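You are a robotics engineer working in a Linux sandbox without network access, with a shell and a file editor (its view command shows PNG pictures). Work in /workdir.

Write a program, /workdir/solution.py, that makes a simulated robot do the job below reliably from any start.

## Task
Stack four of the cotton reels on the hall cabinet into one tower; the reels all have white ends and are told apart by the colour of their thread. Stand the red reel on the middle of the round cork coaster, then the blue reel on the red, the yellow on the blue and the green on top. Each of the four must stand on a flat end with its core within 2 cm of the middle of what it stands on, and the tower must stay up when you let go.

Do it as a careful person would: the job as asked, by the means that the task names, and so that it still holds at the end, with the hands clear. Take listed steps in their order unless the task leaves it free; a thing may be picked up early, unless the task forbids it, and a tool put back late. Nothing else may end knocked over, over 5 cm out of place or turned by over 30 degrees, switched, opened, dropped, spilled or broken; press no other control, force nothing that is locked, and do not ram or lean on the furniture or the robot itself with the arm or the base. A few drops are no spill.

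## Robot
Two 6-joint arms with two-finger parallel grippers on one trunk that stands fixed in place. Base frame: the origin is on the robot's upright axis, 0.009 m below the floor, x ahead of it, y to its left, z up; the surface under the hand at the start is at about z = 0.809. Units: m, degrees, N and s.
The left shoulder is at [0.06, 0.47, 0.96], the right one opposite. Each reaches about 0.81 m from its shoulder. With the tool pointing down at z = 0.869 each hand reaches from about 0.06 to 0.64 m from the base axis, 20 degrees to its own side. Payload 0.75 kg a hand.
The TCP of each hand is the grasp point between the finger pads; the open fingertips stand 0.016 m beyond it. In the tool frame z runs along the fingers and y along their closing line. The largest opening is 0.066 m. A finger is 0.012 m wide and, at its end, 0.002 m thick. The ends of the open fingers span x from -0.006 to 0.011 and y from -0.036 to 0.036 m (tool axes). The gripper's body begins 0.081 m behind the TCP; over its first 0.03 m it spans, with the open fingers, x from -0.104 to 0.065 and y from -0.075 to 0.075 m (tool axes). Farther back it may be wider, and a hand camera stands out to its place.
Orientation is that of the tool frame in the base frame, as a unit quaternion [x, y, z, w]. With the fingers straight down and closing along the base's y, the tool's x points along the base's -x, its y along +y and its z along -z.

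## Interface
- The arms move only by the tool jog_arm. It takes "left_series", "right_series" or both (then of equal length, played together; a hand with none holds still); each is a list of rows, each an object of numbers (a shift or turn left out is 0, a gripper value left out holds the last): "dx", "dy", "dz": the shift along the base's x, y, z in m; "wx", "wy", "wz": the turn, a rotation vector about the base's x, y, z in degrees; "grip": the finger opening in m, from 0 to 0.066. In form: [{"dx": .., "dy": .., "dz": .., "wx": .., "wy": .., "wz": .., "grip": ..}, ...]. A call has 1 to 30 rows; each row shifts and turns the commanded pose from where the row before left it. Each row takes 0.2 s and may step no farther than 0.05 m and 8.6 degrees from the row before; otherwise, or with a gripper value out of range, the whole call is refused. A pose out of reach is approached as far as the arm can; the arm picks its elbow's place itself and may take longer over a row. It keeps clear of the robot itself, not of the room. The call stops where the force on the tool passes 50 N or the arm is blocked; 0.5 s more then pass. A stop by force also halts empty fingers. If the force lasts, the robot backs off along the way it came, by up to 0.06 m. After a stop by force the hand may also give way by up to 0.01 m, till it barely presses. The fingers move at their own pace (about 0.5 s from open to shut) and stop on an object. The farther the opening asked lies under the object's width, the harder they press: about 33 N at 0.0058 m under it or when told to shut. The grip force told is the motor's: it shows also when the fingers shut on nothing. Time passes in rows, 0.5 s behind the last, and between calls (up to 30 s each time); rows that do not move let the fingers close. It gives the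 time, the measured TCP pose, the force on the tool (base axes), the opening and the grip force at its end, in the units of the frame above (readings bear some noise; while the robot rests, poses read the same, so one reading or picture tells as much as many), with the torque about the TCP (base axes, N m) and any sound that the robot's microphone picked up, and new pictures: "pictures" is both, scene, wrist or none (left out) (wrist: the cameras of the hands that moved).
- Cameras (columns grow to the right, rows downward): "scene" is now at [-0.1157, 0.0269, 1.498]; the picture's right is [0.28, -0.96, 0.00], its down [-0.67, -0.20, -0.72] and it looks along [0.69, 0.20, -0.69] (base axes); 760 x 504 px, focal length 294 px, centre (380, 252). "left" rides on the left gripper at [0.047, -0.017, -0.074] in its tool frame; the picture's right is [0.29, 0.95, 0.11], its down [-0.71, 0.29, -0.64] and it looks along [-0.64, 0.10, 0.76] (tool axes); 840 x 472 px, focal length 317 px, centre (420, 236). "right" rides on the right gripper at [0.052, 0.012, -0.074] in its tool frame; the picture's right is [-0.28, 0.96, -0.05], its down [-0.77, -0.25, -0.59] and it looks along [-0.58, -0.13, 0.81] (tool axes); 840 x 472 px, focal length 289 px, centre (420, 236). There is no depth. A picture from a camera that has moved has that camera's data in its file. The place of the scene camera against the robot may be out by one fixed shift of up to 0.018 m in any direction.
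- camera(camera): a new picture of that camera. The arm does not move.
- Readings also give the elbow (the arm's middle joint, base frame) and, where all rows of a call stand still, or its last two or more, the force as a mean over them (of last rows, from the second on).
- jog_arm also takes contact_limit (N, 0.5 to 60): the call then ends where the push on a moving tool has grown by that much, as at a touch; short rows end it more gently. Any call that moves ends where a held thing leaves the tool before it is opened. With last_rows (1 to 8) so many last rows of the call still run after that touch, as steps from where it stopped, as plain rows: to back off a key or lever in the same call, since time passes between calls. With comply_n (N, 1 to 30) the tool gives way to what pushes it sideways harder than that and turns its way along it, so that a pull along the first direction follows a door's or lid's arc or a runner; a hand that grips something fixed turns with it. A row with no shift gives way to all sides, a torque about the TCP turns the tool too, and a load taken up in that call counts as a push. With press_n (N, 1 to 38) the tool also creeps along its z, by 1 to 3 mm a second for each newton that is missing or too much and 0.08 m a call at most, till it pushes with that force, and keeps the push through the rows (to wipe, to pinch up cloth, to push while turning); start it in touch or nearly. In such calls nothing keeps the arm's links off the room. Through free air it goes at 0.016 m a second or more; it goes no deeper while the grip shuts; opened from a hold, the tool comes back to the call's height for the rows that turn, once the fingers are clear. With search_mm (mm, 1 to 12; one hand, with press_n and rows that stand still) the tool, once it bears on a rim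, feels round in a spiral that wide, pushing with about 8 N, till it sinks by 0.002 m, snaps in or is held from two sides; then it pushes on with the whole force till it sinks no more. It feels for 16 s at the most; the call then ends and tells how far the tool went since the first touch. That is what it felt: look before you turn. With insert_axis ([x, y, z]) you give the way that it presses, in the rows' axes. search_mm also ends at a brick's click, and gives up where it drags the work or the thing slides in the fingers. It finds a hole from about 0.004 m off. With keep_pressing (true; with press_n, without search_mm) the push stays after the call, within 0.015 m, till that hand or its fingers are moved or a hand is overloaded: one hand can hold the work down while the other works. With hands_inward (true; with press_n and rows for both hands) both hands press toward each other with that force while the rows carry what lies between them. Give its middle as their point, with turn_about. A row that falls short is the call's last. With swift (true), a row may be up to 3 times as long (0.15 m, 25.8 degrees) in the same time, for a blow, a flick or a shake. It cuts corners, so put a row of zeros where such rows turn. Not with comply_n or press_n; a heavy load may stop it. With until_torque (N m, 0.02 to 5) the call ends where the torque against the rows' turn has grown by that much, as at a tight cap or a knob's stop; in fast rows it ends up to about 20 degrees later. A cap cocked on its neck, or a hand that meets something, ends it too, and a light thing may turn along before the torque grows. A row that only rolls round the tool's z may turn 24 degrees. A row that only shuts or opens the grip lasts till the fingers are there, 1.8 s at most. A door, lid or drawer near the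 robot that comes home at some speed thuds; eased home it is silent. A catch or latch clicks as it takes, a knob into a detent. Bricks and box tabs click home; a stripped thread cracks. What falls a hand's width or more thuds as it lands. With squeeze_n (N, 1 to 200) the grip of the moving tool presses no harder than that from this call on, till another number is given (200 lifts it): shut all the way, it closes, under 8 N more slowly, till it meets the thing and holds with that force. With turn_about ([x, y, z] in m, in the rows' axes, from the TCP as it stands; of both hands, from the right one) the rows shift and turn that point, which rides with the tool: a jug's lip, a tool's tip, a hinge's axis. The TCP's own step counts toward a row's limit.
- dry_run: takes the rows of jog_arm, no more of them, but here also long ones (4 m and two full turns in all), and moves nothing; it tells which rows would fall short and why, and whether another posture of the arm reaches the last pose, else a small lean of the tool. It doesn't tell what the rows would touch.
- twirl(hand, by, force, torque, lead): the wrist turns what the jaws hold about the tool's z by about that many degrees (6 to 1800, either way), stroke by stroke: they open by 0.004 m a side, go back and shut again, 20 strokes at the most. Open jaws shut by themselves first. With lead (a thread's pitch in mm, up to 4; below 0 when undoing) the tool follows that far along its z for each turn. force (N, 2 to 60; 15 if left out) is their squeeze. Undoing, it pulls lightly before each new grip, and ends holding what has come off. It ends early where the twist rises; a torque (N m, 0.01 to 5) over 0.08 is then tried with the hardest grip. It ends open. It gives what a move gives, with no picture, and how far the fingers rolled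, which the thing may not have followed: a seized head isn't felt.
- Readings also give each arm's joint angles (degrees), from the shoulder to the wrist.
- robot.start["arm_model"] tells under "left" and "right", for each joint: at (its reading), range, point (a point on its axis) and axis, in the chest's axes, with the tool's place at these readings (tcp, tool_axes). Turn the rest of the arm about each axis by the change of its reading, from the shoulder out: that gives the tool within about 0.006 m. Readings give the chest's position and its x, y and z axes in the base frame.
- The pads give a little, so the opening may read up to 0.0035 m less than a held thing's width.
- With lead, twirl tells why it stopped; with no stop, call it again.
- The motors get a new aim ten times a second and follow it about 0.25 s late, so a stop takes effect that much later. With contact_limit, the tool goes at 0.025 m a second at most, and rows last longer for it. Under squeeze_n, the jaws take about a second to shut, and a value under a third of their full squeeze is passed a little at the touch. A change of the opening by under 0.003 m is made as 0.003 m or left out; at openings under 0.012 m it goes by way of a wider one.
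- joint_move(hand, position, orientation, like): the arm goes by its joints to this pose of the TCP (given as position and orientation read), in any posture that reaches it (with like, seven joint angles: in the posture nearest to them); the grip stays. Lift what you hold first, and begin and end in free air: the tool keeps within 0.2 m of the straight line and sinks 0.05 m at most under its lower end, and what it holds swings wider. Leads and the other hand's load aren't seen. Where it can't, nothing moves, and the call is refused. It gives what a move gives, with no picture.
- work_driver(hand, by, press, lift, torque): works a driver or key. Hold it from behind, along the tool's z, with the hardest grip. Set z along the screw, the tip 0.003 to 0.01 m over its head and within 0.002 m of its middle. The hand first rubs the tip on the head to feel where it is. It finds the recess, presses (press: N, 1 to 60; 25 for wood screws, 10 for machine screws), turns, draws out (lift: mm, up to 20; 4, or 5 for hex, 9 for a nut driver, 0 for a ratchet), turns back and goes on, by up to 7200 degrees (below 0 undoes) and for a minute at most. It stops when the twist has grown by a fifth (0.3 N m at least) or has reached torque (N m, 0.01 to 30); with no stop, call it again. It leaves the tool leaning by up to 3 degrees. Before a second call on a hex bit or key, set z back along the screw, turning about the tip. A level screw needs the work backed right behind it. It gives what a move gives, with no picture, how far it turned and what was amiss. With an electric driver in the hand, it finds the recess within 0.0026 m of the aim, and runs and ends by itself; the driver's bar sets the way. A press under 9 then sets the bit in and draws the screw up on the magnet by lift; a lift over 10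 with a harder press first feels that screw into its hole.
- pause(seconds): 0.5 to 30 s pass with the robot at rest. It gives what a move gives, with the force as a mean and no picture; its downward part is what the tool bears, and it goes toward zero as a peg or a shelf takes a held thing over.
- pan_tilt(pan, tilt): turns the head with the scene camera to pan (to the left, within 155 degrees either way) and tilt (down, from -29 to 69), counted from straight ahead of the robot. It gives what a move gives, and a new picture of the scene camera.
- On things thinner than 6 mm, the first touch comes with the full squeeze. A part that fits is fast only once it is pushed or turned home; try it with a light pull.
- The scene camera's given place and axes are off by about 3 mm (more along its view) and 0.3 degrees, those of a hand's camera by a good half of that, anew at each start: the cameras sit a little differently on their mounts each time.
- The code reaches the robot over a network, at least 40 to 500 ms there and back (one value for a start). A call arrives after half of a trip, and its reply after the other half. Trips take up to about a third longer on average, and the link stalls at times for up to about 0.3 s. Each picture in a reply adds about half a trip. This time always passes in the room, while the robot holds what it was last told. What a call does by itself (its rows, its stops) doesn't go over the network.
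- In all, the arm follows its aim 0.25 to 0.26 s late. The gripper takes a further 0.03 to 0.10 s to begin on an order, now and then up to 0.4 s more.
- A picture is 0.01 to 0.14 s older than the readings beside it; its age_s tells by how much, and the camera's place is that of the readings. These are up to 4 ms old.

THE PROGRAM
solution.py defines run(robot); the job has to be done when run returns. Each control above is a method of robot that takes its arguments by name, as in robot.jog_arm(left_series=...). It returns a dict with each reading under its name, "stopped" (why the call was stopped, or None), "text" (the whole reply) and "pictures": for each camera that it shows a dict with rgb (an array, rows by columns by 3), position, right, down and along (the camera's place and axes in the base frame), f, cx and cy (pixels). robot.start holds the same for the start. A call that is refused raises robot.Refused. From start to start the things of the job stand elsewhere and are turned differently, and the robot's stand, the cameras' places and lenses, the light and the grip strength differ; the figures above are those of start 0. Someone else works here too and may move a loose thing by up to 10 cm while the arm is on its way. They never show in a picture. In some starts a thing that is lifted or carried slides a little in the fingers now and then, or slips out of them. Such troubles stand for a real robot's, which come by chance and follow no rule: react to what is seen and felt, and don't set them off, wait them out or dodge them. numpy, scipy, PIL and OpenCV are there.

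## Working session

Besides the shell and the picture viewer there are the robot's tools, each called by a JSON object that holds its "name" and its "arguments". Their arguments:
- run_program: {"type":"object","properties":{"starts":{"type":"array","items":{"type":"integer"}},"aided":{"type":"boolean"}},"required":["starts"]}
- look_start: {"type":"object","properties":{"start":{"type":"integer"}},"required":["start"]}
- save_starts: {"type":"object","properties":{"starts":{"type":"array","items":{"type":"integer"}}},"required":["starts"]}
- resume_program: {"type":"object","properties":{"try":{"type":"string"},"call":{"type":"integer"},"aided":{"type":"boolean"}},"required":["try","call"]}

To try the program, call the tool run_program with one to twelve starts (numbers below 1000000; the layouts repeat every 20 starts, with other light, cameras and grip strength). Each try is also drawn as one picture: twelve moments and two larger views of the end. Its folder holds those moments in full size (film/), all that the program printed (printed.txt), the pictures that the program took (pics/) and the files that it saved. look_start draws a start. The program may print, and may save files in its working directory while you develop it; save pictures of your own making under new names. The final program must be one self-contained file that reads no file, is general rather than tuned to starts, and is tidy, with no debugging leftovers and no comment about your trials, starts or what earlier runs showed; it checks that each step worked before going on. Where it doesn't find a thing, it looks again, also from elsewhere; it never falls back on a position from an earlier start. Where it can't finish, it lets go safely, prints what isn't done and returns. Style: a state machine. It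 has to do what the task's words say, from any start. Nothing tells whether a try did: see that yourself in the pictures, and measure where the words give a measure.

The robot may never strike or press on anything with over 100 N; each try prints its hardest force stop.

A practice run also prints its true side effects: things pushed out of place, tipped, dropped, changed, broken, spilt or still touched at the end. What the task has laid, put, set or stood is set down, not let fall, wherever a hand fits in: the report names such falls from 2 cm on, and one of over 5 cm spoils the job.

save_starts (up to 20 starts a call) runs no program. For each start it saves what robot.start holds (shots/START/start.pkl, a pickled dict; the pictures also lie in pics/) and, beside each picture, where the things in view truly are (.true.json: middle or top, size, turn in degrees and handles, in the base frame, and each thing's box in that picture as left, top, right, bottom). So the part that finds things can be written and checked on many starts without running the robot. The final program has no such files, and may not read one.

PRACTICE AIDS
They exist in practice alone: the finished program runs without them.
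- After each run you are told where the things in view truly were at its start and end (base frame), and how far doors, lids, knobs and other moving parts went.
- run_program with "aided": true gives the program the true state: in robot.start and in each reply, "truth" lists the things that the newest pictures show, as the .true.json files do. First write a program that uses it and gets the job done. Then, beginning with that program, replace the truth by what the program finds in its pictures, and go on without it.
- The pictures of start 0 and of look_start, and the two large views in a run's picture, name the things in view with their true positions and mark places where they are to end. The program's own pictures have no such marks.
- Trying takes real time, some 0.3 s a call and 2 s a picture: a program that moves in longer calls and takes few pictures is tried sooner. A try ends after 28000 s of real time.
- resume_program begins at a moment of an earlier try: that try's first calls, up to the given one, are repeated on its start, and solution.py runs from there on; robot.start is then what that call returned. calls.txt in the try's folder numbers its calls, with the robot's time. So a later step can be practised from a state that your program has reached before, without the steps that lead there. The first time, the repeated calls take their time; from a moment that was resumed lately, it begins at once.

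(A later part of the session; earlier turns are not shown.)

```bash
cd /workdir; mkdir -p dev; python -c "
import pickle,json,numpy as np
from PIL import Image
for n,cam in enumerate(['scene']):
  for k in range(0,20,10):
    W=Image.new('RGB',(760*3,504*4))
    for j in range(10):
        s=pickle.load(open(f'shots/{k+j}/start.pkl','rb'))
        W.paste(Image.fromarray(s['pictures'][cam]['rgb']),(760*(j%3),504*(j//3)))
    W.save(f'dev/m_{cam}{k}.png')
for i in range(20):
    T={}
    for c in ['scene','left','right']:
        for o in json.load(open(f'shots/{i}/pics/000_{c}.true.json'))['things']: T[(o['name'],tuple(o['centre']))]=o
    print(i,'; '.join(f\"{o['name'].replace('cotton ','')} {o['centre']}\"+(' TILT' if o['name']=='cotton reel' and o['tilt'] else '')+(str(o['size']) if o['name'] in('cotton reel','coaster') and o['size'] not in ([.03,.03,.03],[.1,.1,.006]) else '') for o in T.values() if 'drawer' not in o['name']))
"; python -c "import cv2,scipy,numpy;print(cv2.__version__,scipy.__version__,numpy.__version__)"; python -c "import matplotlib" ; python -c "import sklearn"; free -g
```

```text
0 reel [0.319, -0.101, 0.824]; coaster [0.417, 0.074, 0.812]; reel [0.373, -0.043, 0.824]; reel [0.293, 0.155, 0.824]; reel [0.52, 0.19, 0.824]; reel [0.352, 0.298, 0.824]; key bowl [0.403, -0.278, 0.824]; meter key [0.41, 0.405, 0.818]; glue stick [0.553, 0.382, 0.857]
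1 reel [0.272, -0.057, 0.812]; coaster [0.395, 0.087, 0.8]; reel [0.466, 0.005, 0.812]; reel [0.279, 0.213, 0.812]; reel [0.423, 0.259, 0.812]; reel [0.307, 0.303, 0.812]; key bowl [0.431, -0.223, 0.812]; meter key [0.352, 0.439, 0.806]
2 reel [0.394, -0.134, 0.821]; coaster [0.423, 0.05, 0.809]; reel [0.537, -0.015, 0.821]; reel [0.304, 0.139, 0.821]; reel [0.462, 0.205, 0.821]; key bowl [0.455, -0.307, 0.821]; reel [0.365, 0.272, 0.821]; meter key [0.4, 0.376, 0.815]; ball sleeve [0.552, 0.388, 0.874]
3 reel [0.366, -0.099, 0.806]; coaster [0.48, 0.088, 0.794]; reel [0.37, 0.042, 0.806]; reel [0.327, 0.209, 0.806]; reel [0.456, 0.229, 0.806]; reel [0.318, 0.297, 0.806]; key bowl [0.433, -0.272, 0.806]; meter key [0.27, 0.443, 0.8]; jar lid [0.461, 0.531, 0.882]; preserve jar [0.461, 0.531, 0.833]
4 reel [0.328, -0.138, 0.823]; coaster [0.447, 0.031, 0.811]; reel [0.46, -0.084, 0.823]; reel [0.338, 0.148, 0.823]; reel [0.418, 0.191, 0.823]; key bowl [0.382, -0.307, 0.823]; reel [0.327, 0.254, 0.823]; meter key [0.295, 0.337, 0.817]; jar lid [0.512, 0.467, 0.899]; preserve jar [0.512, 0.467, 0.85]; first aid cabinet door [0.441, 0.178, 1.538]
5 reel [0.314, -0.131, 0.823]; coaster [0.488, 0.017, 0.811]; reel [0.4, -0.102, 0.823]; reel [0.352, 0.147, 0.823]; reel [0.412, 0.174, 0.823]; reel [0.358, 0.239, 0.823]; meter key [0.427, 0.35, 0.817]; key bowl [0.406, -0.255, 0.823]; glue stick [0.5, 0.442, 0.856]
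6 reel [0.368, -0.173, 0.818]; coaster [0.411, 0.0, 0.806]; reel [0.433, -0.12, 0.818]; reel [0.252, 0.059, 0.818]; reel [0.447, 0.164, 0.818]; reel [0.307, 0.225, 0.818]; key bowl [0.363, -0.295, 0.818]; meter key [0.329, 0.373, 0.812]
7 reel [0.384, -0.11, 0.817]; coaster [0.476, 0.043, 0.805]; reel [0.514, -0.062, 0.817]; reel [0.353, 0.095, 0.817]; reel [0.533, 0.172, 0.817]; reel [0.37, 0.263, 0.817]; meter key [0.333, 0.408, 0.811]; key bowl [0.412, -0.262, 0.817]; paperback [0.534, 0.445, 0.882]
8 reel [0.262, -0.085, 0.824]; coaster [0.471, 0.039, 0.811]; reel [0.369, -0.08, 0.824]; reel [0.366, 0.192, 0.824]; reel [0.468, 0.215, 0.824]; reel [0.35, 0.283, 0.824]; meter key [0.307, 0.357, 0.817]; key bowl [0.399, -0.287, 0.823]
9 reel [0.342, -0.1, 0.811]; coaster [0.452, 0.074, 0.799]; reel [0.486, -0.066, 0.811]; reel [0.322, 0.205, 0.811]; reel [0.508, 0.228, 0.811]; reel [0.305, 0.295, 0.811]; meter key [0.297, 0.361, 0.805]; jar lid [0.455, 0.512, 0.887]; preserve jar [0.455, 0.512, 0.838]; key bowl [0.403, -0.275, 0.811]
10 reel [0.337, -0.052, 0.809]; coaster [0.418, 0.1, 0.797]; reel [0.512, 0.064, 0.809]; reel [0.278, 0.124, 0.809]; reel [0.467, 0.23, 0.809]; reel [0.316, 0.317, 0.809]; meter key [0.269, 0.423, 0.803]; key bowl [0.456, -0.245, 0.809]
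11 reel [0.326, -0.163, 0.812]; coaster [0.51, 0.015, 0.8]; reel [0.398, -0.119, 0.812]; reel [0.31, 0.097, 0.812]; reel [0.354, 0.167, 0.812]; reel [0.33, 0.232, 0.812]; key bowl [0.423, -0.294, 0.812]; meter key [0.407, 0.32, 0.806]; room thermostat dial [0.527, -0.445, 1.327]
12 reel [0.311, -0.142, 0.811]; coaster [0.443, 0.036, 0.799]; reel [0.453, -0.093, 0.811]; reel [0.338, 0.166, 0.811]; reel [0.442, 0.24, 0.811]; reel [0.35, 0.257, 0.811]; meter key [0.427, 0.372, 0.805]; key bowl [0.436, -0.244, 0.811]; ale can [0.522, 0.429, 0.854]
13 reel [0.314, -0.064, 0.821]; coaster [0.478, 0.085, 0.809]; reel [0.511, -0.036, 0.821]; reel [0.348, 0.111, 0.821]; reel [0.496, 0.289, 0.821]; key bowl [0.42, -0.149, 0.821]; reel [0.358, 0.316, 0.821]; meter key [0.321, 0.404, 0.815]; ginger beer can [0.519, 0.452, 0.863]
14 reel [0.304, -0.115, 0.823]; coaster [0.521, 0.024, 0.81]; reel [0.511, -0.07, 0.823]; reel [0.299, 0.074, 0.823]; reel [0.403, 0.128, 0.823]; reel [0.362, 0.251, 0.823]; key bowl [0.425, -0.341, 0.822]; meter key [0.401, 0.385, 0.816]
15 reel [0.341, -0.086, 0.821]; coaster [0.539, 0.042, 0.809]; reel [0.401, 0.032, 0.821]; reel [0.355, 0.175, 0.821]; reel [0.469, 0.243, 0.821]; reel [0.386, 0.271, 0.821]; meter key [0.431, 0.327, 0.815]; key bowl [0.456, -0.288, 0.821]; ball sleeve [0.574, 0.383, 0.874]
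16 reel [0.379, -0.123, 0.81]; coaster [0.493, 0.04, 0.798]; reel [0.535, -0.046, 0.81]; reel [0.364, 0.061, 0.81]; reel [0.454, 0.192, 0.81]; reel [0.421, 0.262, 0.81]; key bowl [0.471, -0.21, 0.81]; meter key [0.408, 0.339, 0.804]
17 reel [0.311, -0.118, 0.82]; coaster [0.453, 0.03, 0.808]; reel [0.389, -0.078, 0.82]; reel [0.337, 0.168, 0.82]; reel [0.43, 0.216, 0.82]; reel [0.332, 0.259, 0.82]; meter key [0.359, 0.418, 0.814]; key bowl [0.445, -0.318, 0.82]; jar lid [0.486, 0.474, 0.896]; preserve jar [0.486, 0.474, 0.847]
18 reel [0.309, -0.14, 0.819]; coaster [0.461, -0.015, 0.807]; reel [0.488, -0.127, 0.819]; reel [0.3, 0.087, 0.819]; reel [0.499, 0.122, 0.819]; reel [0.354, 0.204, 0.819]; meter key [0.318, 0.301, 0.813]; key bowl [0.392, -0.361, 0.819]; jar lid [0.563, 0.404, 0.895]; preserve jar [0.563, 0.404, 0.846]
19 reel [0.309, -0.127, 0.824]; coaster [0.493, 0.021, 0.812]; reel [0.375, -0.055, 0.824]; reel [0.287, 0.098, 0.824]; reel [0.403, 0.18, 0.824]; reel [0.314, 0.25, 0.824]; key bowl [0.426, -0.219, 0.824]; meter key [0.34, 0.416, 0.818]; jar lid [0.501, 0.458, 0.9]; preserve jar [0.501, 0.458, 0.851]
4.12.0 1.16.1 2.3.5
               total        used        free      shared  buff/cache   available
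Mem:               3           0           3           0           0           3
Swap:              0           0           0Traceback (most recent call last):
  File "<string>", line 1, in <module>
    import matplotlib
ModuleNotFoundError: No module named 'matplotlib'
Traceback (most recent call last):
  File "<string>", line 1, in <module>
    import sklearn
ModuleNotFoundError: No module named 'sklearn'
```

View /workdir/dev/m_scene0.png

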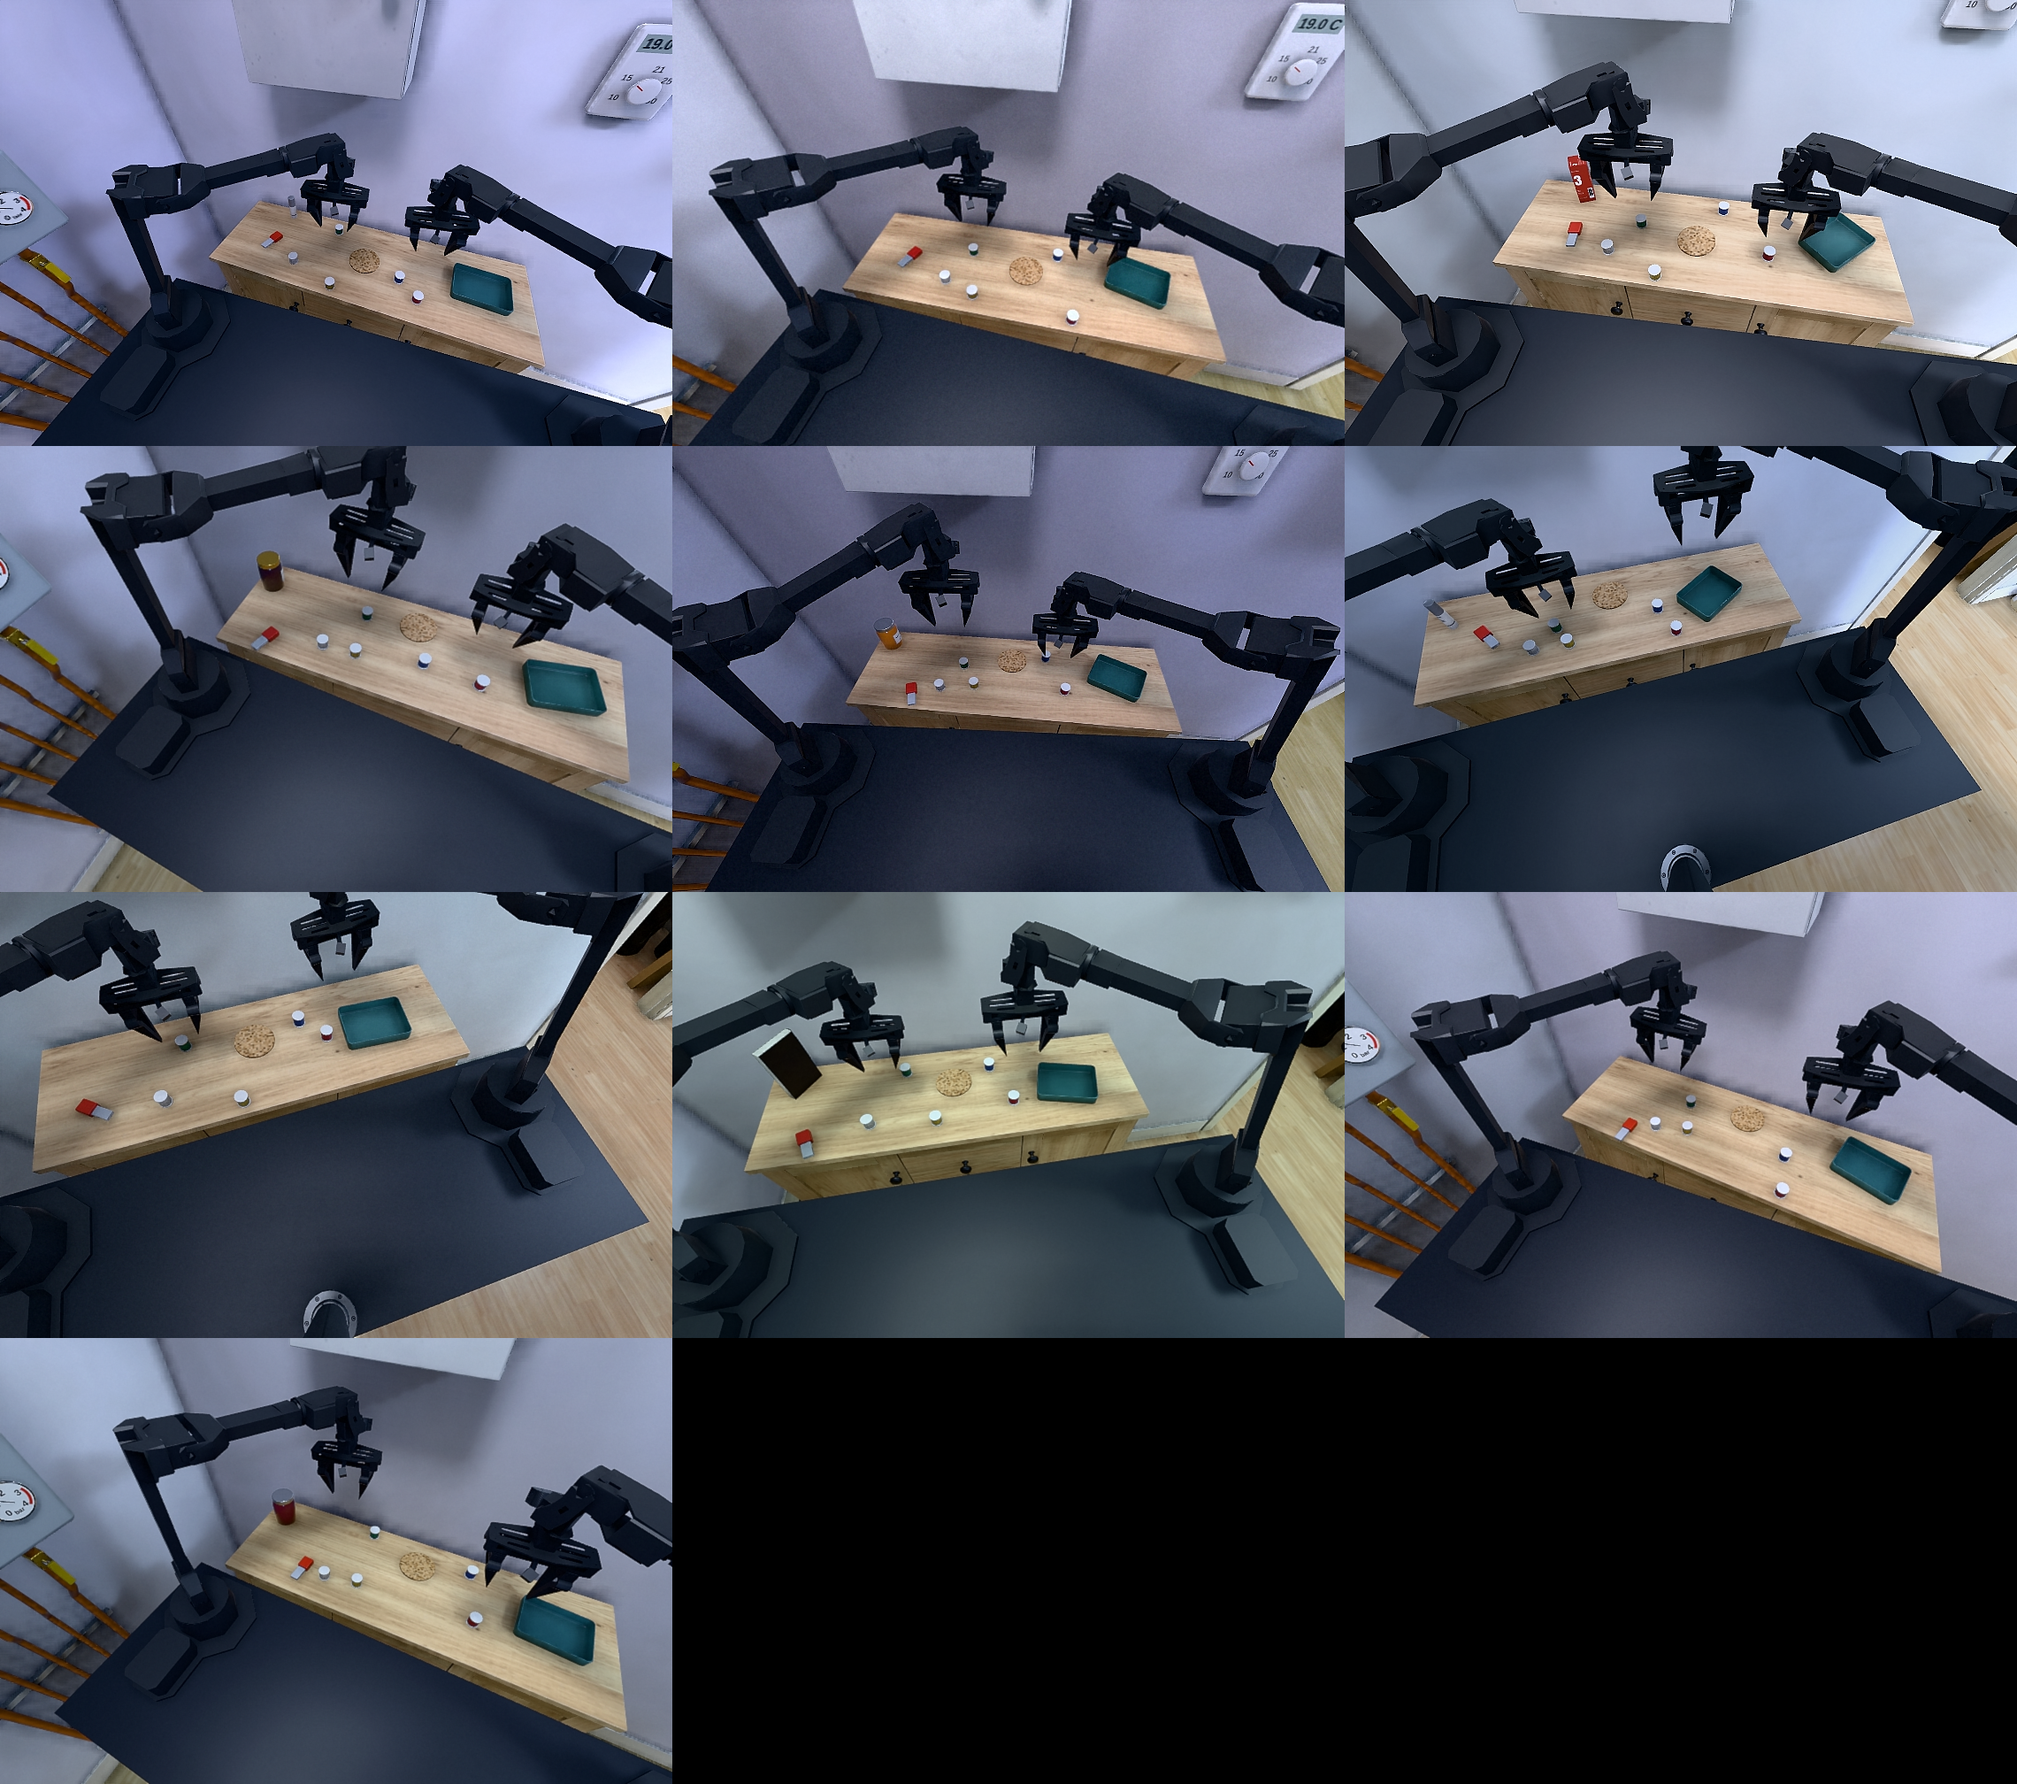

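```bash
cd /workdir; python -c "
import pickle,json,numpy as np
from PIL import Image
W=Image.new('RGB',(12*150,10*150))
for i in range(20):
    s=pickle.load(open(f'shots/{i}/start.pkl','rb'))
    im=Image.fromarray(s['pictures']['scene']['rgb'])
    k=0
    for o in json.load(open(f'shots/{i}/pics/000_scene.true.json'))['things']:
        if o['name'] in('cotton reel','coaster'):
            b=o['box'];cx=(b[0]+b[2])//2;cy=(b[1]+b[3])//2;r=15 if o['name']!='coaster' else 30
            W.paste(im.crop((cx-r,cy-r,cx+r,cy+r)).resize((150,150),Image.NEAREST),(150*(k+6*(i//10)),150*(i%10)));k+=1
W.save('dev/reels_scene.png')
W=Image.new('RGB',(840*2,472*3))
for j,i in enumerate([1,4,7]):
    s=pickle.load(open(f'shots/{i}/start.pkl','rb'))
    for k,c in enumerate(['left','right']):
        W.paste(Image.fromarray(s['pictures'][c]['rgb']),(840*k,472*j))
W.save('dev/w.png')
"
```

```text
(no output)
```

View /workdir/dev/reels_scene.png

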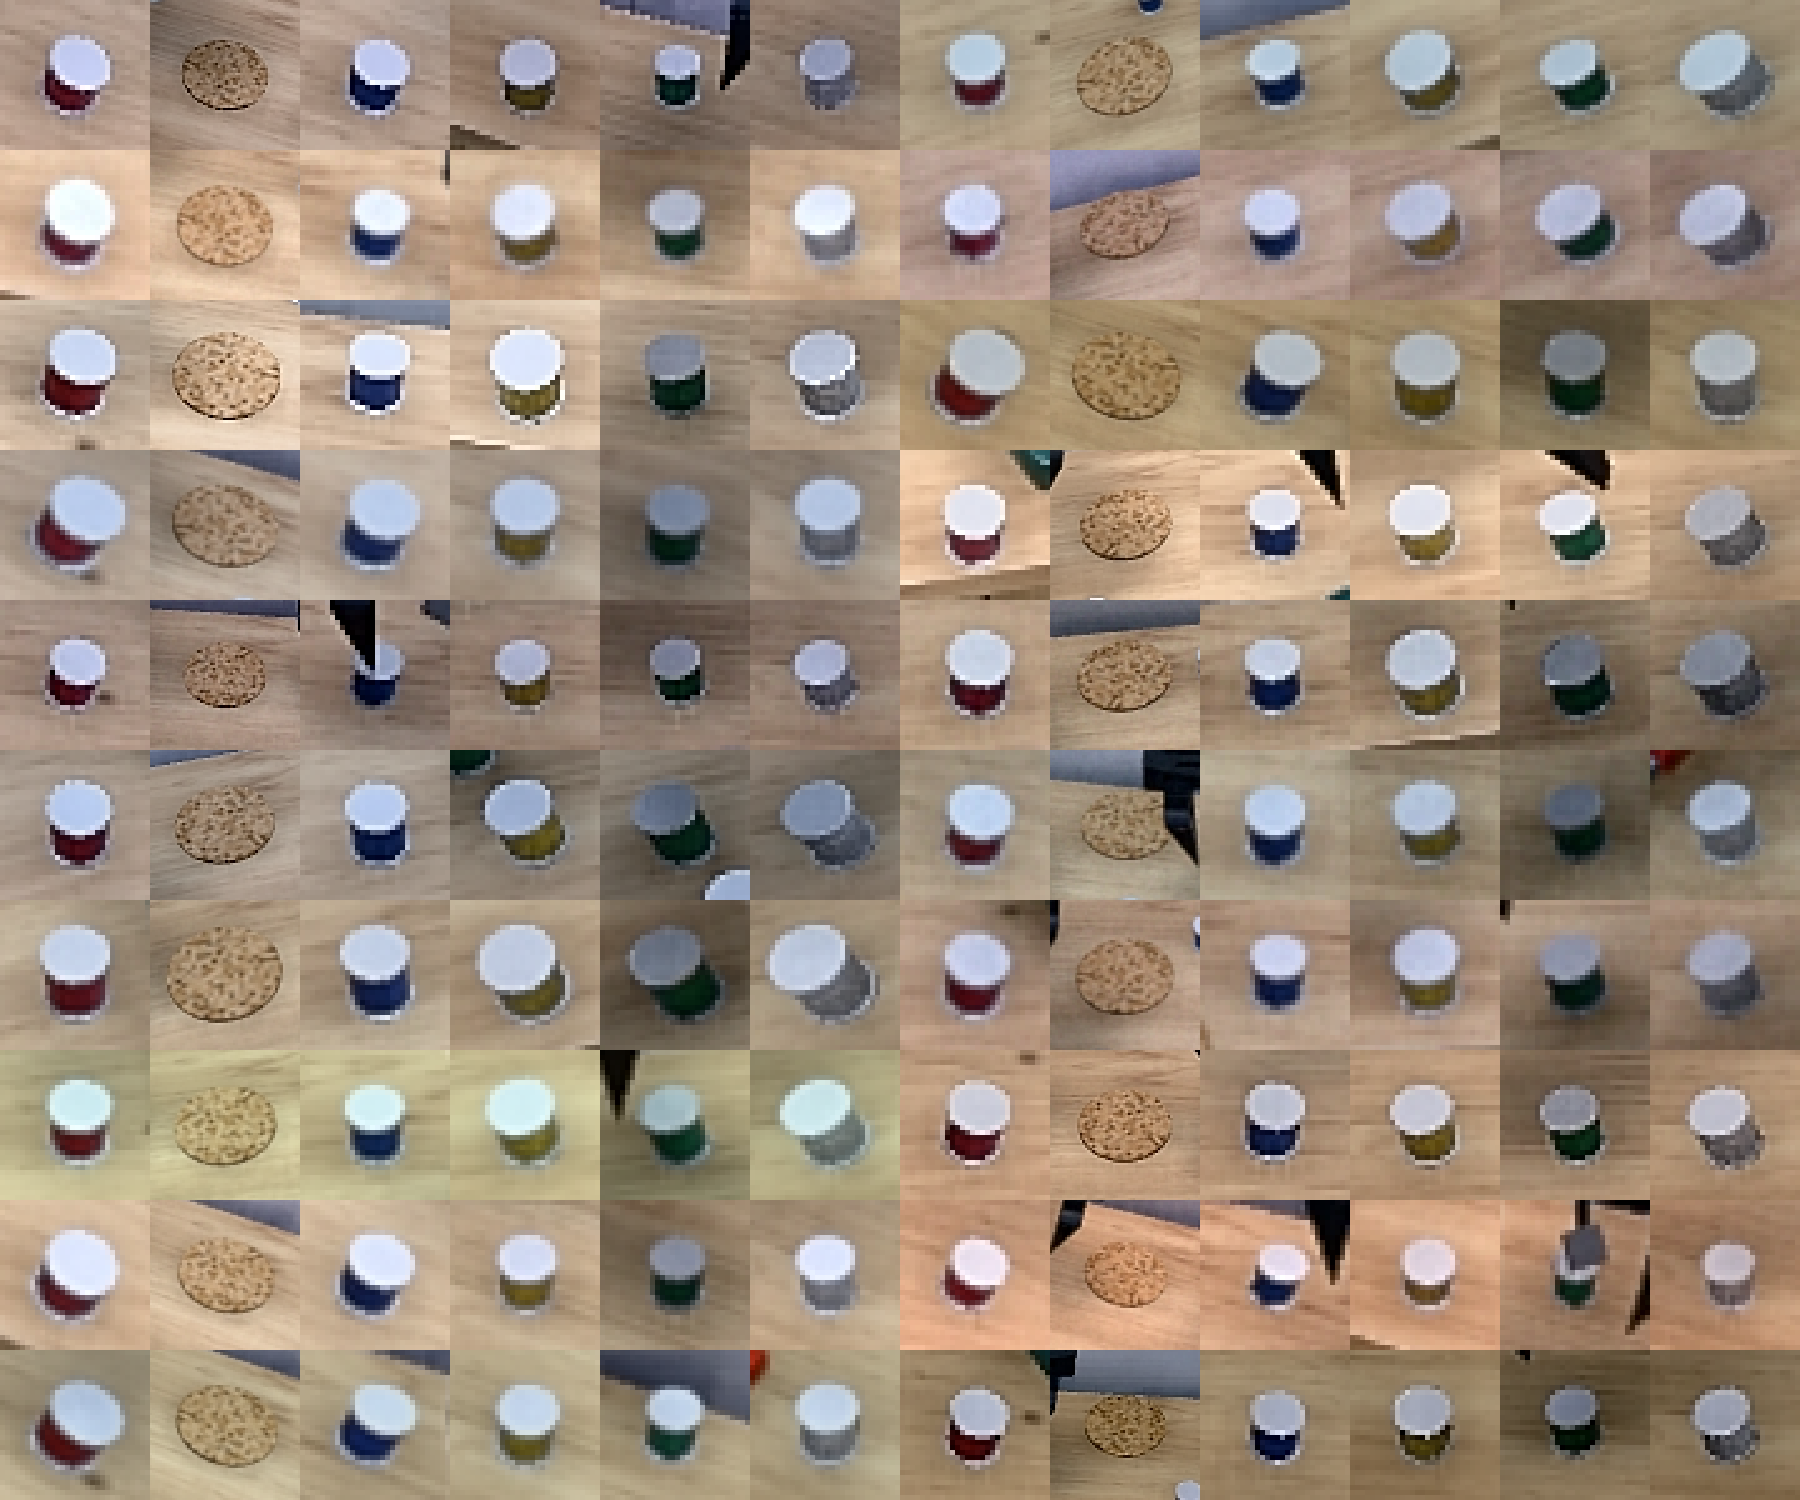

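View /workdir/dev/w.png

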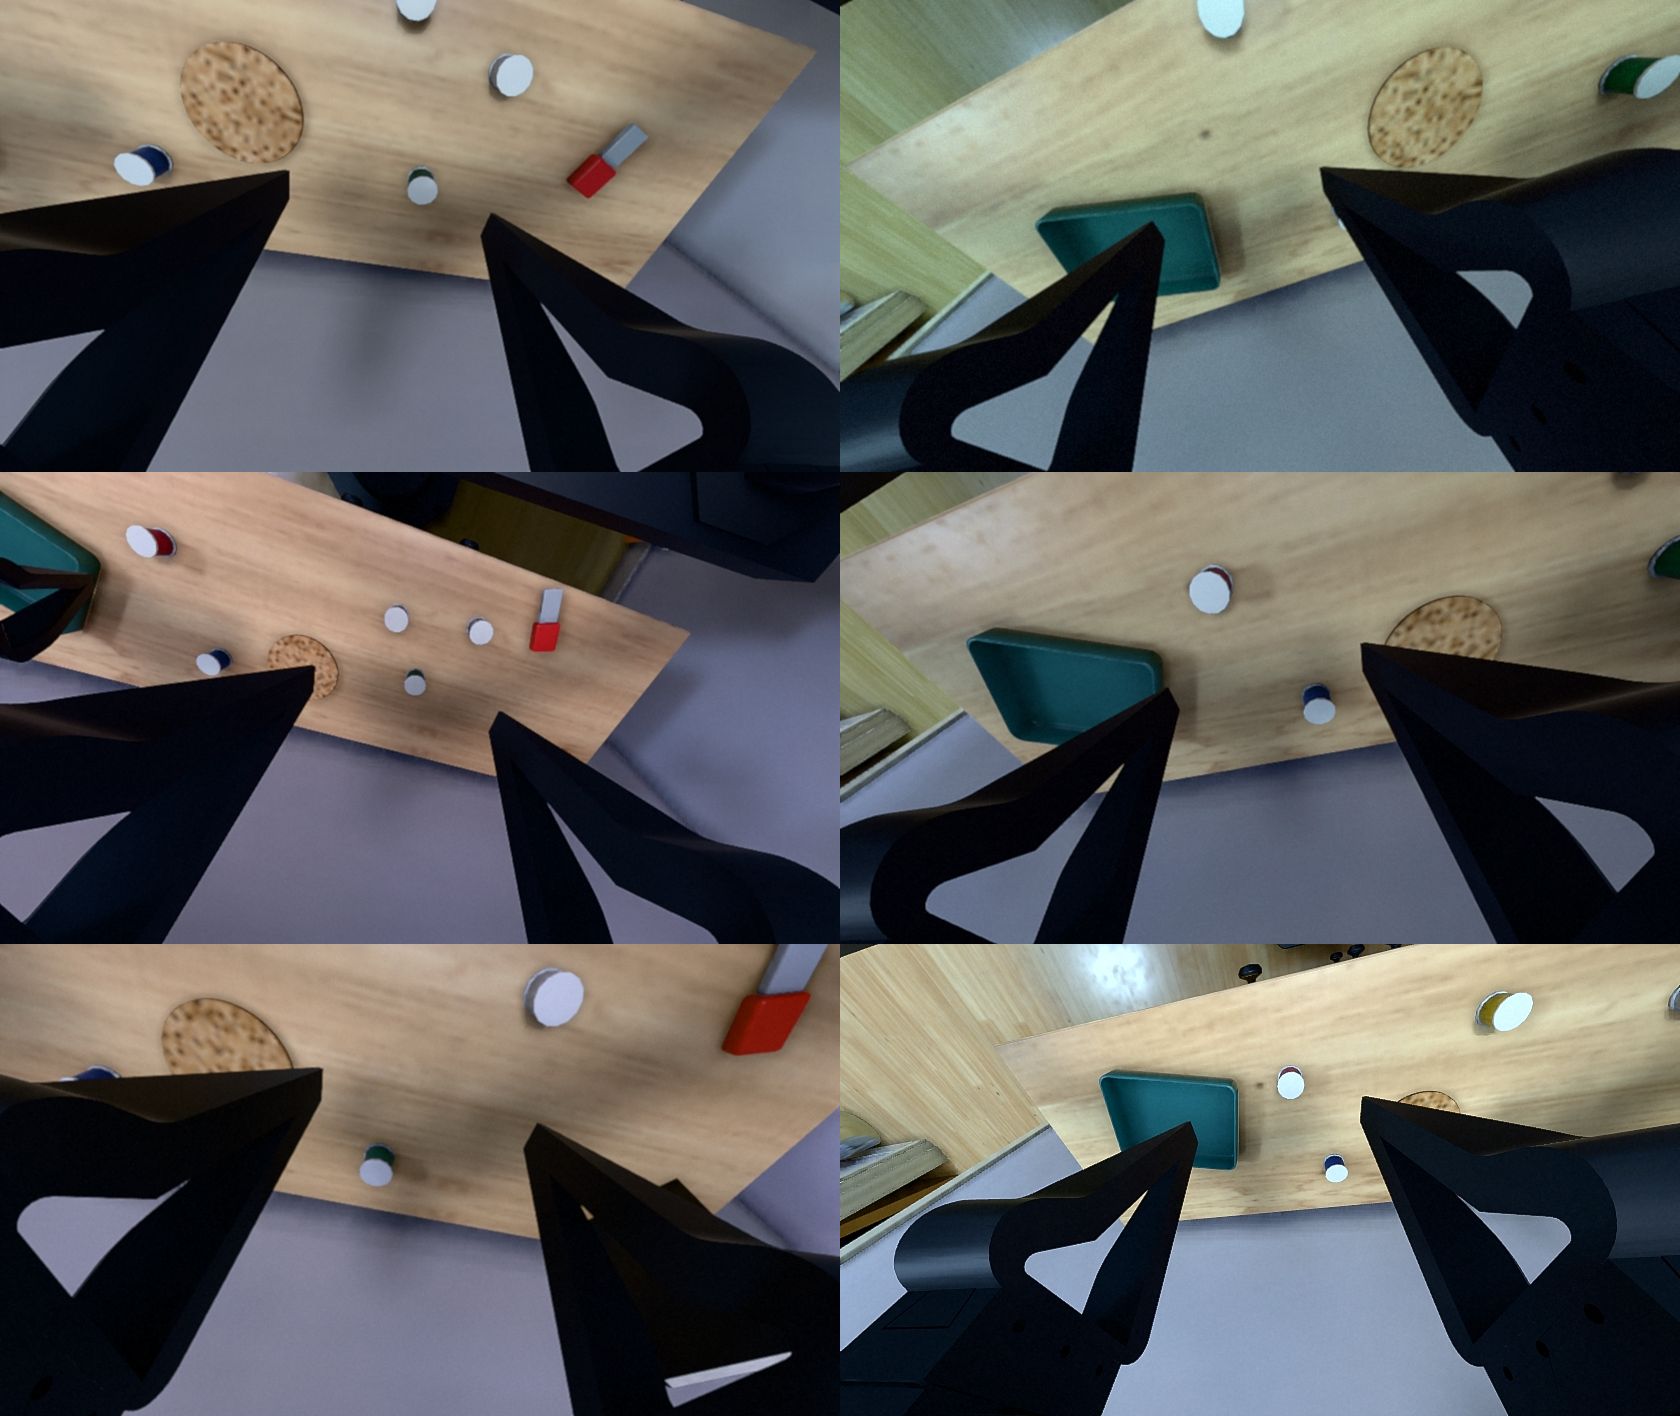

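```bash
cd /workdir; python - <<'E'
import pickle,numpy as np
from scipy.spatial.transform import Rotation as Ro
np.set_printoptions(precision=3,suppress=True,linewidth=200)
for h in ['left','right']:
  A=[]
  for i in range(20):
    s=pickle.load(open(f'shots/{i}/start.pkl','rb'))
    R=Ro.from_quat(s[h+'_orientation']).as_matrix();p=s['pictures'][h]
    A.append(np.r_[R.T@(p['position']-s[h+'_position']),R.T@p['along'],R.T@p['right'],p['f']])
  A=np.array(A);print(h,A.min(0),A.max(0),sep='\n')
print(np.array([pickle.load(open(f'shots/{i}/start.pkl','rb'))['pictures']['scene']['position'] for i in range(20)]).T)
E
cat > solution.py <<'E'
import numpy as np, pickle, os
from scipy.spatial.transform import Rotation as Ro
np.set_printoptions(precision=4,suppress=True,linewidth=200)
def ori(yaw,pitch): return (Ro.from_euler('z',yaw,degrees=True)*Ro.from_euler('y',-pitch,degrees=True)).as_matrix()@np.diag([-1.,1,-1])
LOG=[]
class Arm:
    def __init__(s,robot,h):
        s.r=robot;s.h=h;s.take(robot.start);s.cp=s.p.copy();s.cR=s.R.copy()
    def take(s,o):
        s.o=o;s.p=np.array(o[s.h+'_position']);s.R=Ro.from_quat(o[s.h+'_orientation']).as_matrix()
    def go(s,p,R=None,grip=None,v=.03,pics='none',still=2,tag='',**k):
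        R=s.cR if R is None else R
        d=np.array(p)-s.cp;w=Ro.from_matrix(R@s.cR.T).as_rotvec(degrees=True)
        n=int(max(1,np.ceil(np.linalg.norm(d)/v),np.ceil(np.linalg.norm(w)/6)))
        row=dict(zip(['dx','dy','dz','wx','wy','wz'],map(float,np.r_[d,w]/n)))
        if grip is not None: row['grip']=grip
        o=s.r.jog_arm(**{s.h+'_series':[row]*n+[{'dx':0.}]*still},pictures=pics,**k)
        s.cp=np.array(p,float);s.cR=R;s.take(o)
        print(len(LOG),tag,s.h[0],'cmd',s.cp,'err mm',np.round((s.p-s.cp)*1e3,1),'deg',np.round(Ro.from_matrix(s.R@s.cR.T).as_rotvec(degrees=True),1),'F',o[s.h+'_ft_force'],'w',o[s.h+'_gripper_width'],o['stopped'] or '')
        LOG.append((tag,s.h,s.cp.copy(),s.cR.copy(),o));return o
def run(robot):
    print(os.getcwd())
    T=robot.start['truth'];T=T['things'] if isinstance(T,dict) else T
    reels=[np.array(t['centre']) for t in T if t['name']=='cotton reel'];co=[np.array(t['centre']) for t in T if t['name']=='coaster'][0]
    print(reels)
    A={h:Arm(robot,h) for h in('left','right')};Z=np.array([0,0,1.])
    try:
      for k,(h,pit) in enumerate([('right',35),('right',35),('left',20),('left',28)]):
        a=A[h];sg=1 if h=='left' else -1;sh=np.array([.06,.47*sg,0])
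        if k in(0,2):
            b=A['left' if h=='right' else 'right'];b.go([.3,-.35*sg,1.05],ori(20*sg,10),tag='park')
        c=reels[k];yaw=np.degrees(np.arctan2(*(c-sh)[1::-1]));R=ori(yaw,pit)
        a.go(c+Z*.12-R[:,2]*.03,R,.066,pics='both',tag='high')
        off=a.cp-a.p
        a.go(c+Z*.05-R[:,2]*.01+off,R,pics='wrist',tag='pre',v=.015);off=a.cp-a.p
        a.go(c+Z*.008+off,R,pics='wrist',tag='at',v=.01);off=a.cp-a.p
        a.go(c+Z*.008+off,R,pics='wrist',tag='at2',v=.01)
        o=a.go(a.cp,grip=0.,pics='wrist',tag='shut',squeeze_n=20)
        if k==0: print(o['text'])
        o=a.go(a.cp+Z*.15,pics='both',tag='lift',v=.02)
        def held(o):
            T=o['truth'];T=T['things'] if isinstance(T,dict) else T
            t=min([t for t in T if t['name']=='cotton reel'],key=lambda t:np.linalg.norm(t['centre']-a.p));print('    held',t['centre'],t['tilt'],'-tcp',np.round((t['centre']-a.p)*1e3,1));return np.array(t['centre'])
        held(o)
        g=co+Z*(.003+.015+.03*k);yaw=np.degrees(np.arctan2(*(g-sh)[1::-1]));R=ori(yaw,pit)
        o=a.go(np.r_[g[:2],max(a.cp[2],g[2]+.07)],R,pics='wrist',tag='over',v=.02)
        for gap in(.03,.015,.015,.008,.003,0):
            o=a.go(a.cp+g+Z*gap-held(o),pics='wrist',tag=f'gap{gap}',v=.01)
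        held(o)
        o=a.go(a.cp,grip=.045,pics='wrist',tag='open');held(o)
        o=a.go(a.cp-R[:,2]*.04+Z*.03,grip=.066,pics='both',tag='back',v=.01);held(o)
        a.go(np.r_[a.cp[:2],1.02],tag='up')
    finally:
        pickle.dump(LOG,open('log.pkl','wb'))
E
```

```text
left
[  0.044  -0.017  -0.076  -0.645   0.079   0.752   0.181   0.936  -0.085 265.1  ]
[  0.056  -0.008  -0.069  -0.509   0.194   0.849   0.351   0.982   0.114 318.9  ]
right
[  0.043   0.008  -0.075  -0.646  -0.238   0.747  -0.348   0.937  -0.082 255.9  ]
[  0.055   0.02   -0.069  -0.53   -0.088   0.837  -0.143   0.99    0.098 319.2  ]
[[-0.116 -0.115 -0.117 -0.135 -0.121 -0.137 -0.141 -0.126 -0.123 -0.129 -0.117 -0.124 -0.136 -0.116 -0.118 -0.116 -0.115 -0.127 -0.125 -0.113]
 [ 0.027  0.023  0.012  0.034  0.004 -0.02  -0.021 -0.014  0.031  0.038 -0.025 -0.032  0.023 -0.01  -0.015  0.005 -0.004  0.     0.019  0.006]
 [ 1.498  1.497  1.491  1.478  1.485  1.472  1.468  1.481  1.49   1.486  1.496  1.489  1.473  1.493  1.491  1.492  1.494  1.478  1.483  1.496]]
```

{"name": "run_program", "arguments": {"starts": [0], "aided": true}}

```text
start 0: the program ran to its end; ended at 146 s after 66 calls; force stops 0; side effects: none; picture: runs/002_start0/film.png
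truly, at the start (base frame, m): cotton reel middle [0.319, -0.101, 0.824], turned -82.0 degrees; coaster middle [0.417, 0.074, 0.812], turned 86.0 degrees; cotton reel middle [0.373, -0.043, 0.824], turned 151.0 degrees; cotton reel middle [0.293, 0.155, 0.824], turned -167.0 degrees; cotton reel middle [0.52, 0.19, 0.824], turned -76.0 degrees; cotton reel middle [0.352, 0.298, 0.824], turned 86.0 degrees; key bowl middle [0.403, -0.278, 0.824], turned 83.0 degrees; meter key middle [0.41, 0.405, 0.818], turned 66.0 degrees; glue stick middle [0.553, 0.382, 0.857], turned 92.0 degrees; top hall cabinet drawer middle [0.361, 0.077, 0.644], slid to 0.0 (shut 0.0, open 0.208)
truly, at the end (base frame, m): cotton reel middle [0.416, 0.069, 0.829], turned -80.0 degrees; coaster middle [0.416, 0.072, 0.811], turned 87.0 degrees; cotton reel middle [0.418, 0.071, 0.859], turned 154.0 degrees; cotton reel middle [0.417, 0.069, 0.889], turned -163.0 degrees; cotton reel middle [0.416, 0.073, 0.919], turned -93.0 degrees; key bowl middle [0.403, -0.278, 0.824], turned 83.0 degrees; cotton reel middle [0.352, 0.298, 0.824], turned 86.0 degrees; glue stick middle [0.553, 0.382, 0.857], turned 92.0 degrees; top hall cabinet drawer middle [0.361, 0.077, 0.644], slid to 0.0 (shut 0.0, open 0.208); room thermostat dial middle [0.531, -0.384, 1.339], turned to 60.0 degrees (shut 0.0, open 240.0); meter key middle [0.41, 0.405, 0.818], turned 66.0 degrees
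truly, parts that move: top hall cabinet drawer slides from 0 (shut) to 208 (open) mm: 0 at the start, 0 to 0 on the way, 0 at the end; right hall cabinet door turns from 0 (shut) to 108 (open) degrees: 0 at the start, 0 to 0 on the way, 0 at the end; room thermostat dial turns from 0 (shut) to 240 (open) degrees: 60 at the start, 60 to 60 on the way, 60 at the end; middle hall cabinet drawer slides from 0 (shut) to 208 (open) mm: 0 at the start, 0 to 0 on the way, 0 at the end
ld [0.417, 0.073, 0.89] 0 -tcp [  7.8  -8.5 -57.7]
49 up l cmd [0.4128 0.0792 1.02  ] err mm [ -2.7   0.1 -19.4] deg [ 1.2  2.3 -0.4] F [0.5, 1.2, -8.6] w 0.0658 
50 high l cmd [0.508  0.1973 0.9705] err mm [ -1.4  -1.6 -11.2] deg [ 0.2  1.6 -0.7] F [14.7, -9.3, 1.2] w 0.0658 
51 pre l cmd [0.5174 0.1941 0.894 ] err mm [-3.6  0.4  7.2] deg [-0.8  0.1 -0.6] F [2.7, -2.3, 6.0] w 0.0658 
52 at l cmd [0.5236 0.1896 0.8248] err mm [-3.3  1.7  4.7] deg [-0.8  0.1 -0.6] F [2.4, -3.7, 6.1] w 0.0658 
53 at2 l cmd [0.5233 0.1883 0.8273] err mm [-3.1  3.   2.2] deg [-0.8  0.1 -0.6] F [-6.1, 4.0, 2.6] w 0.0658 
54 shut l cmd [0.5233 0.1883 0.8273] err mm [-5.2  3.8  0.7] deg [-0.4  0.7 -0.5] F [-8.8, 5.3, 4.3] w 0.0283 
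55 lift l cmd [0.5233 0.1883 0.9773] err mm [ -3.5   1.1 -19.7] deg [ 0.4  2.7 -0.8] F [-0.7, -0.4, -9.8] w 0.0283 
    held [0.522, 0.189, 0.954] 1 -tcp [ 2.2 -0.4 -3.6]
56 over l cmd [0.417 0.074 0.99 ] err mm [ -1.4   3.6 -16.6] deg [ 1.1  2.  -0.1] F [1.2, 0.2, -7.2] w 0.0257 
    held [0.418, 0.076, 0.967] 3 -tcp [ 2.4 -1.6 -6.4]
57 gap0.03 l cmd [0.416 0.072 0.973] err mm [-0.2  2.7 -4.1] deg [ 0.2  1.3 -0.3] F [8.7, -9.3, 2.8] w 0.0257 
    held [0.418, 0.073, 0.962] 4 -tcp [ 2.2 -1.7 -6.9]
58 gap0.015 l cmd [0.415 0.073 0.946] err mm [-1.6  2.3  6.5] deg [-0.7  0.5 -0.5] F [2.0, -2.1, 6.0] w 0.0257 
    held [0.416, 0.074, 0.946] 4 -tcp [ 2.6 -1.3 -6.5]
59 gap0.015 l cmd [0.416 0.073 0.935] err mm [-2.1  2.   7.4] deg [-0.6  0.5 -0.6] F [2.5, -2.7, 6.3] w 0.0257 
    held [0.416, 0.073, 0.936] 4 -tcp [ 2.1 -2.  -6.4]
60 gap0.008 l cmd [0.417 0.074 0.927] err mm [-2.9  0.8  6.4] deg [-0.6  0.6 -0.7] F [1.1, -3.2, 5.9] w 0.0257 
    held [0.417, 0.073, 0.927] 4 -tcp [ 2.9 -1.8 -6.4]
61 gap0.003 l cmd [0.417 0.075 0.923] err mm [-2.7  0.2  6.9] deg [-0.6  0.5 -0.7] F [0.7, -2.1, 6.4] w 0.0257 
    held [0.417, 0.074, 0.923] 4 -tcp [ 2.7 -1.2 -6.9]
62 gap0 l cmd [0.417 0.075 0.92 ] err mm [-2.9  1.2  7. ] deg [-0.6  0.5 -0.7] F [1.1, -2.6, 5.9] w 0.0257 
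    held [0.417, 0.074, 0.92] 4 -tcp [ 2.9 -2.2 -7. ]
63 open l cmd [0.417 0.075 0.92 ] err mm [-2.9  1.3  6.9] deg [-0.6  0.5 -0.8] F [2.8, -3.7, 2.5] w 0.0447 
    held [0.416, 0.073, 0.919] 0 -tcp [ 1.9 -3.3 -7.9]
64 back l cmd [0.4044 0.0889 0.9853] err mm [ -3.6   1.9 -17.7] deg [ 1.2  2.3 -0.6] F [-1.2, -0.5, -8.6] w 0.0658 
    held [0.416, 0.073, 0.919] 0 -tcp [ 15.2 -17.8 -48.6]
65 up l cmd [0.4044 0.0889 1.02  ] err mm [ -2.3   0.2 -16.5] deg [ 1.1  2.3 -0.6] F [0.4, 0.4, -8.8] w 0.0658
```

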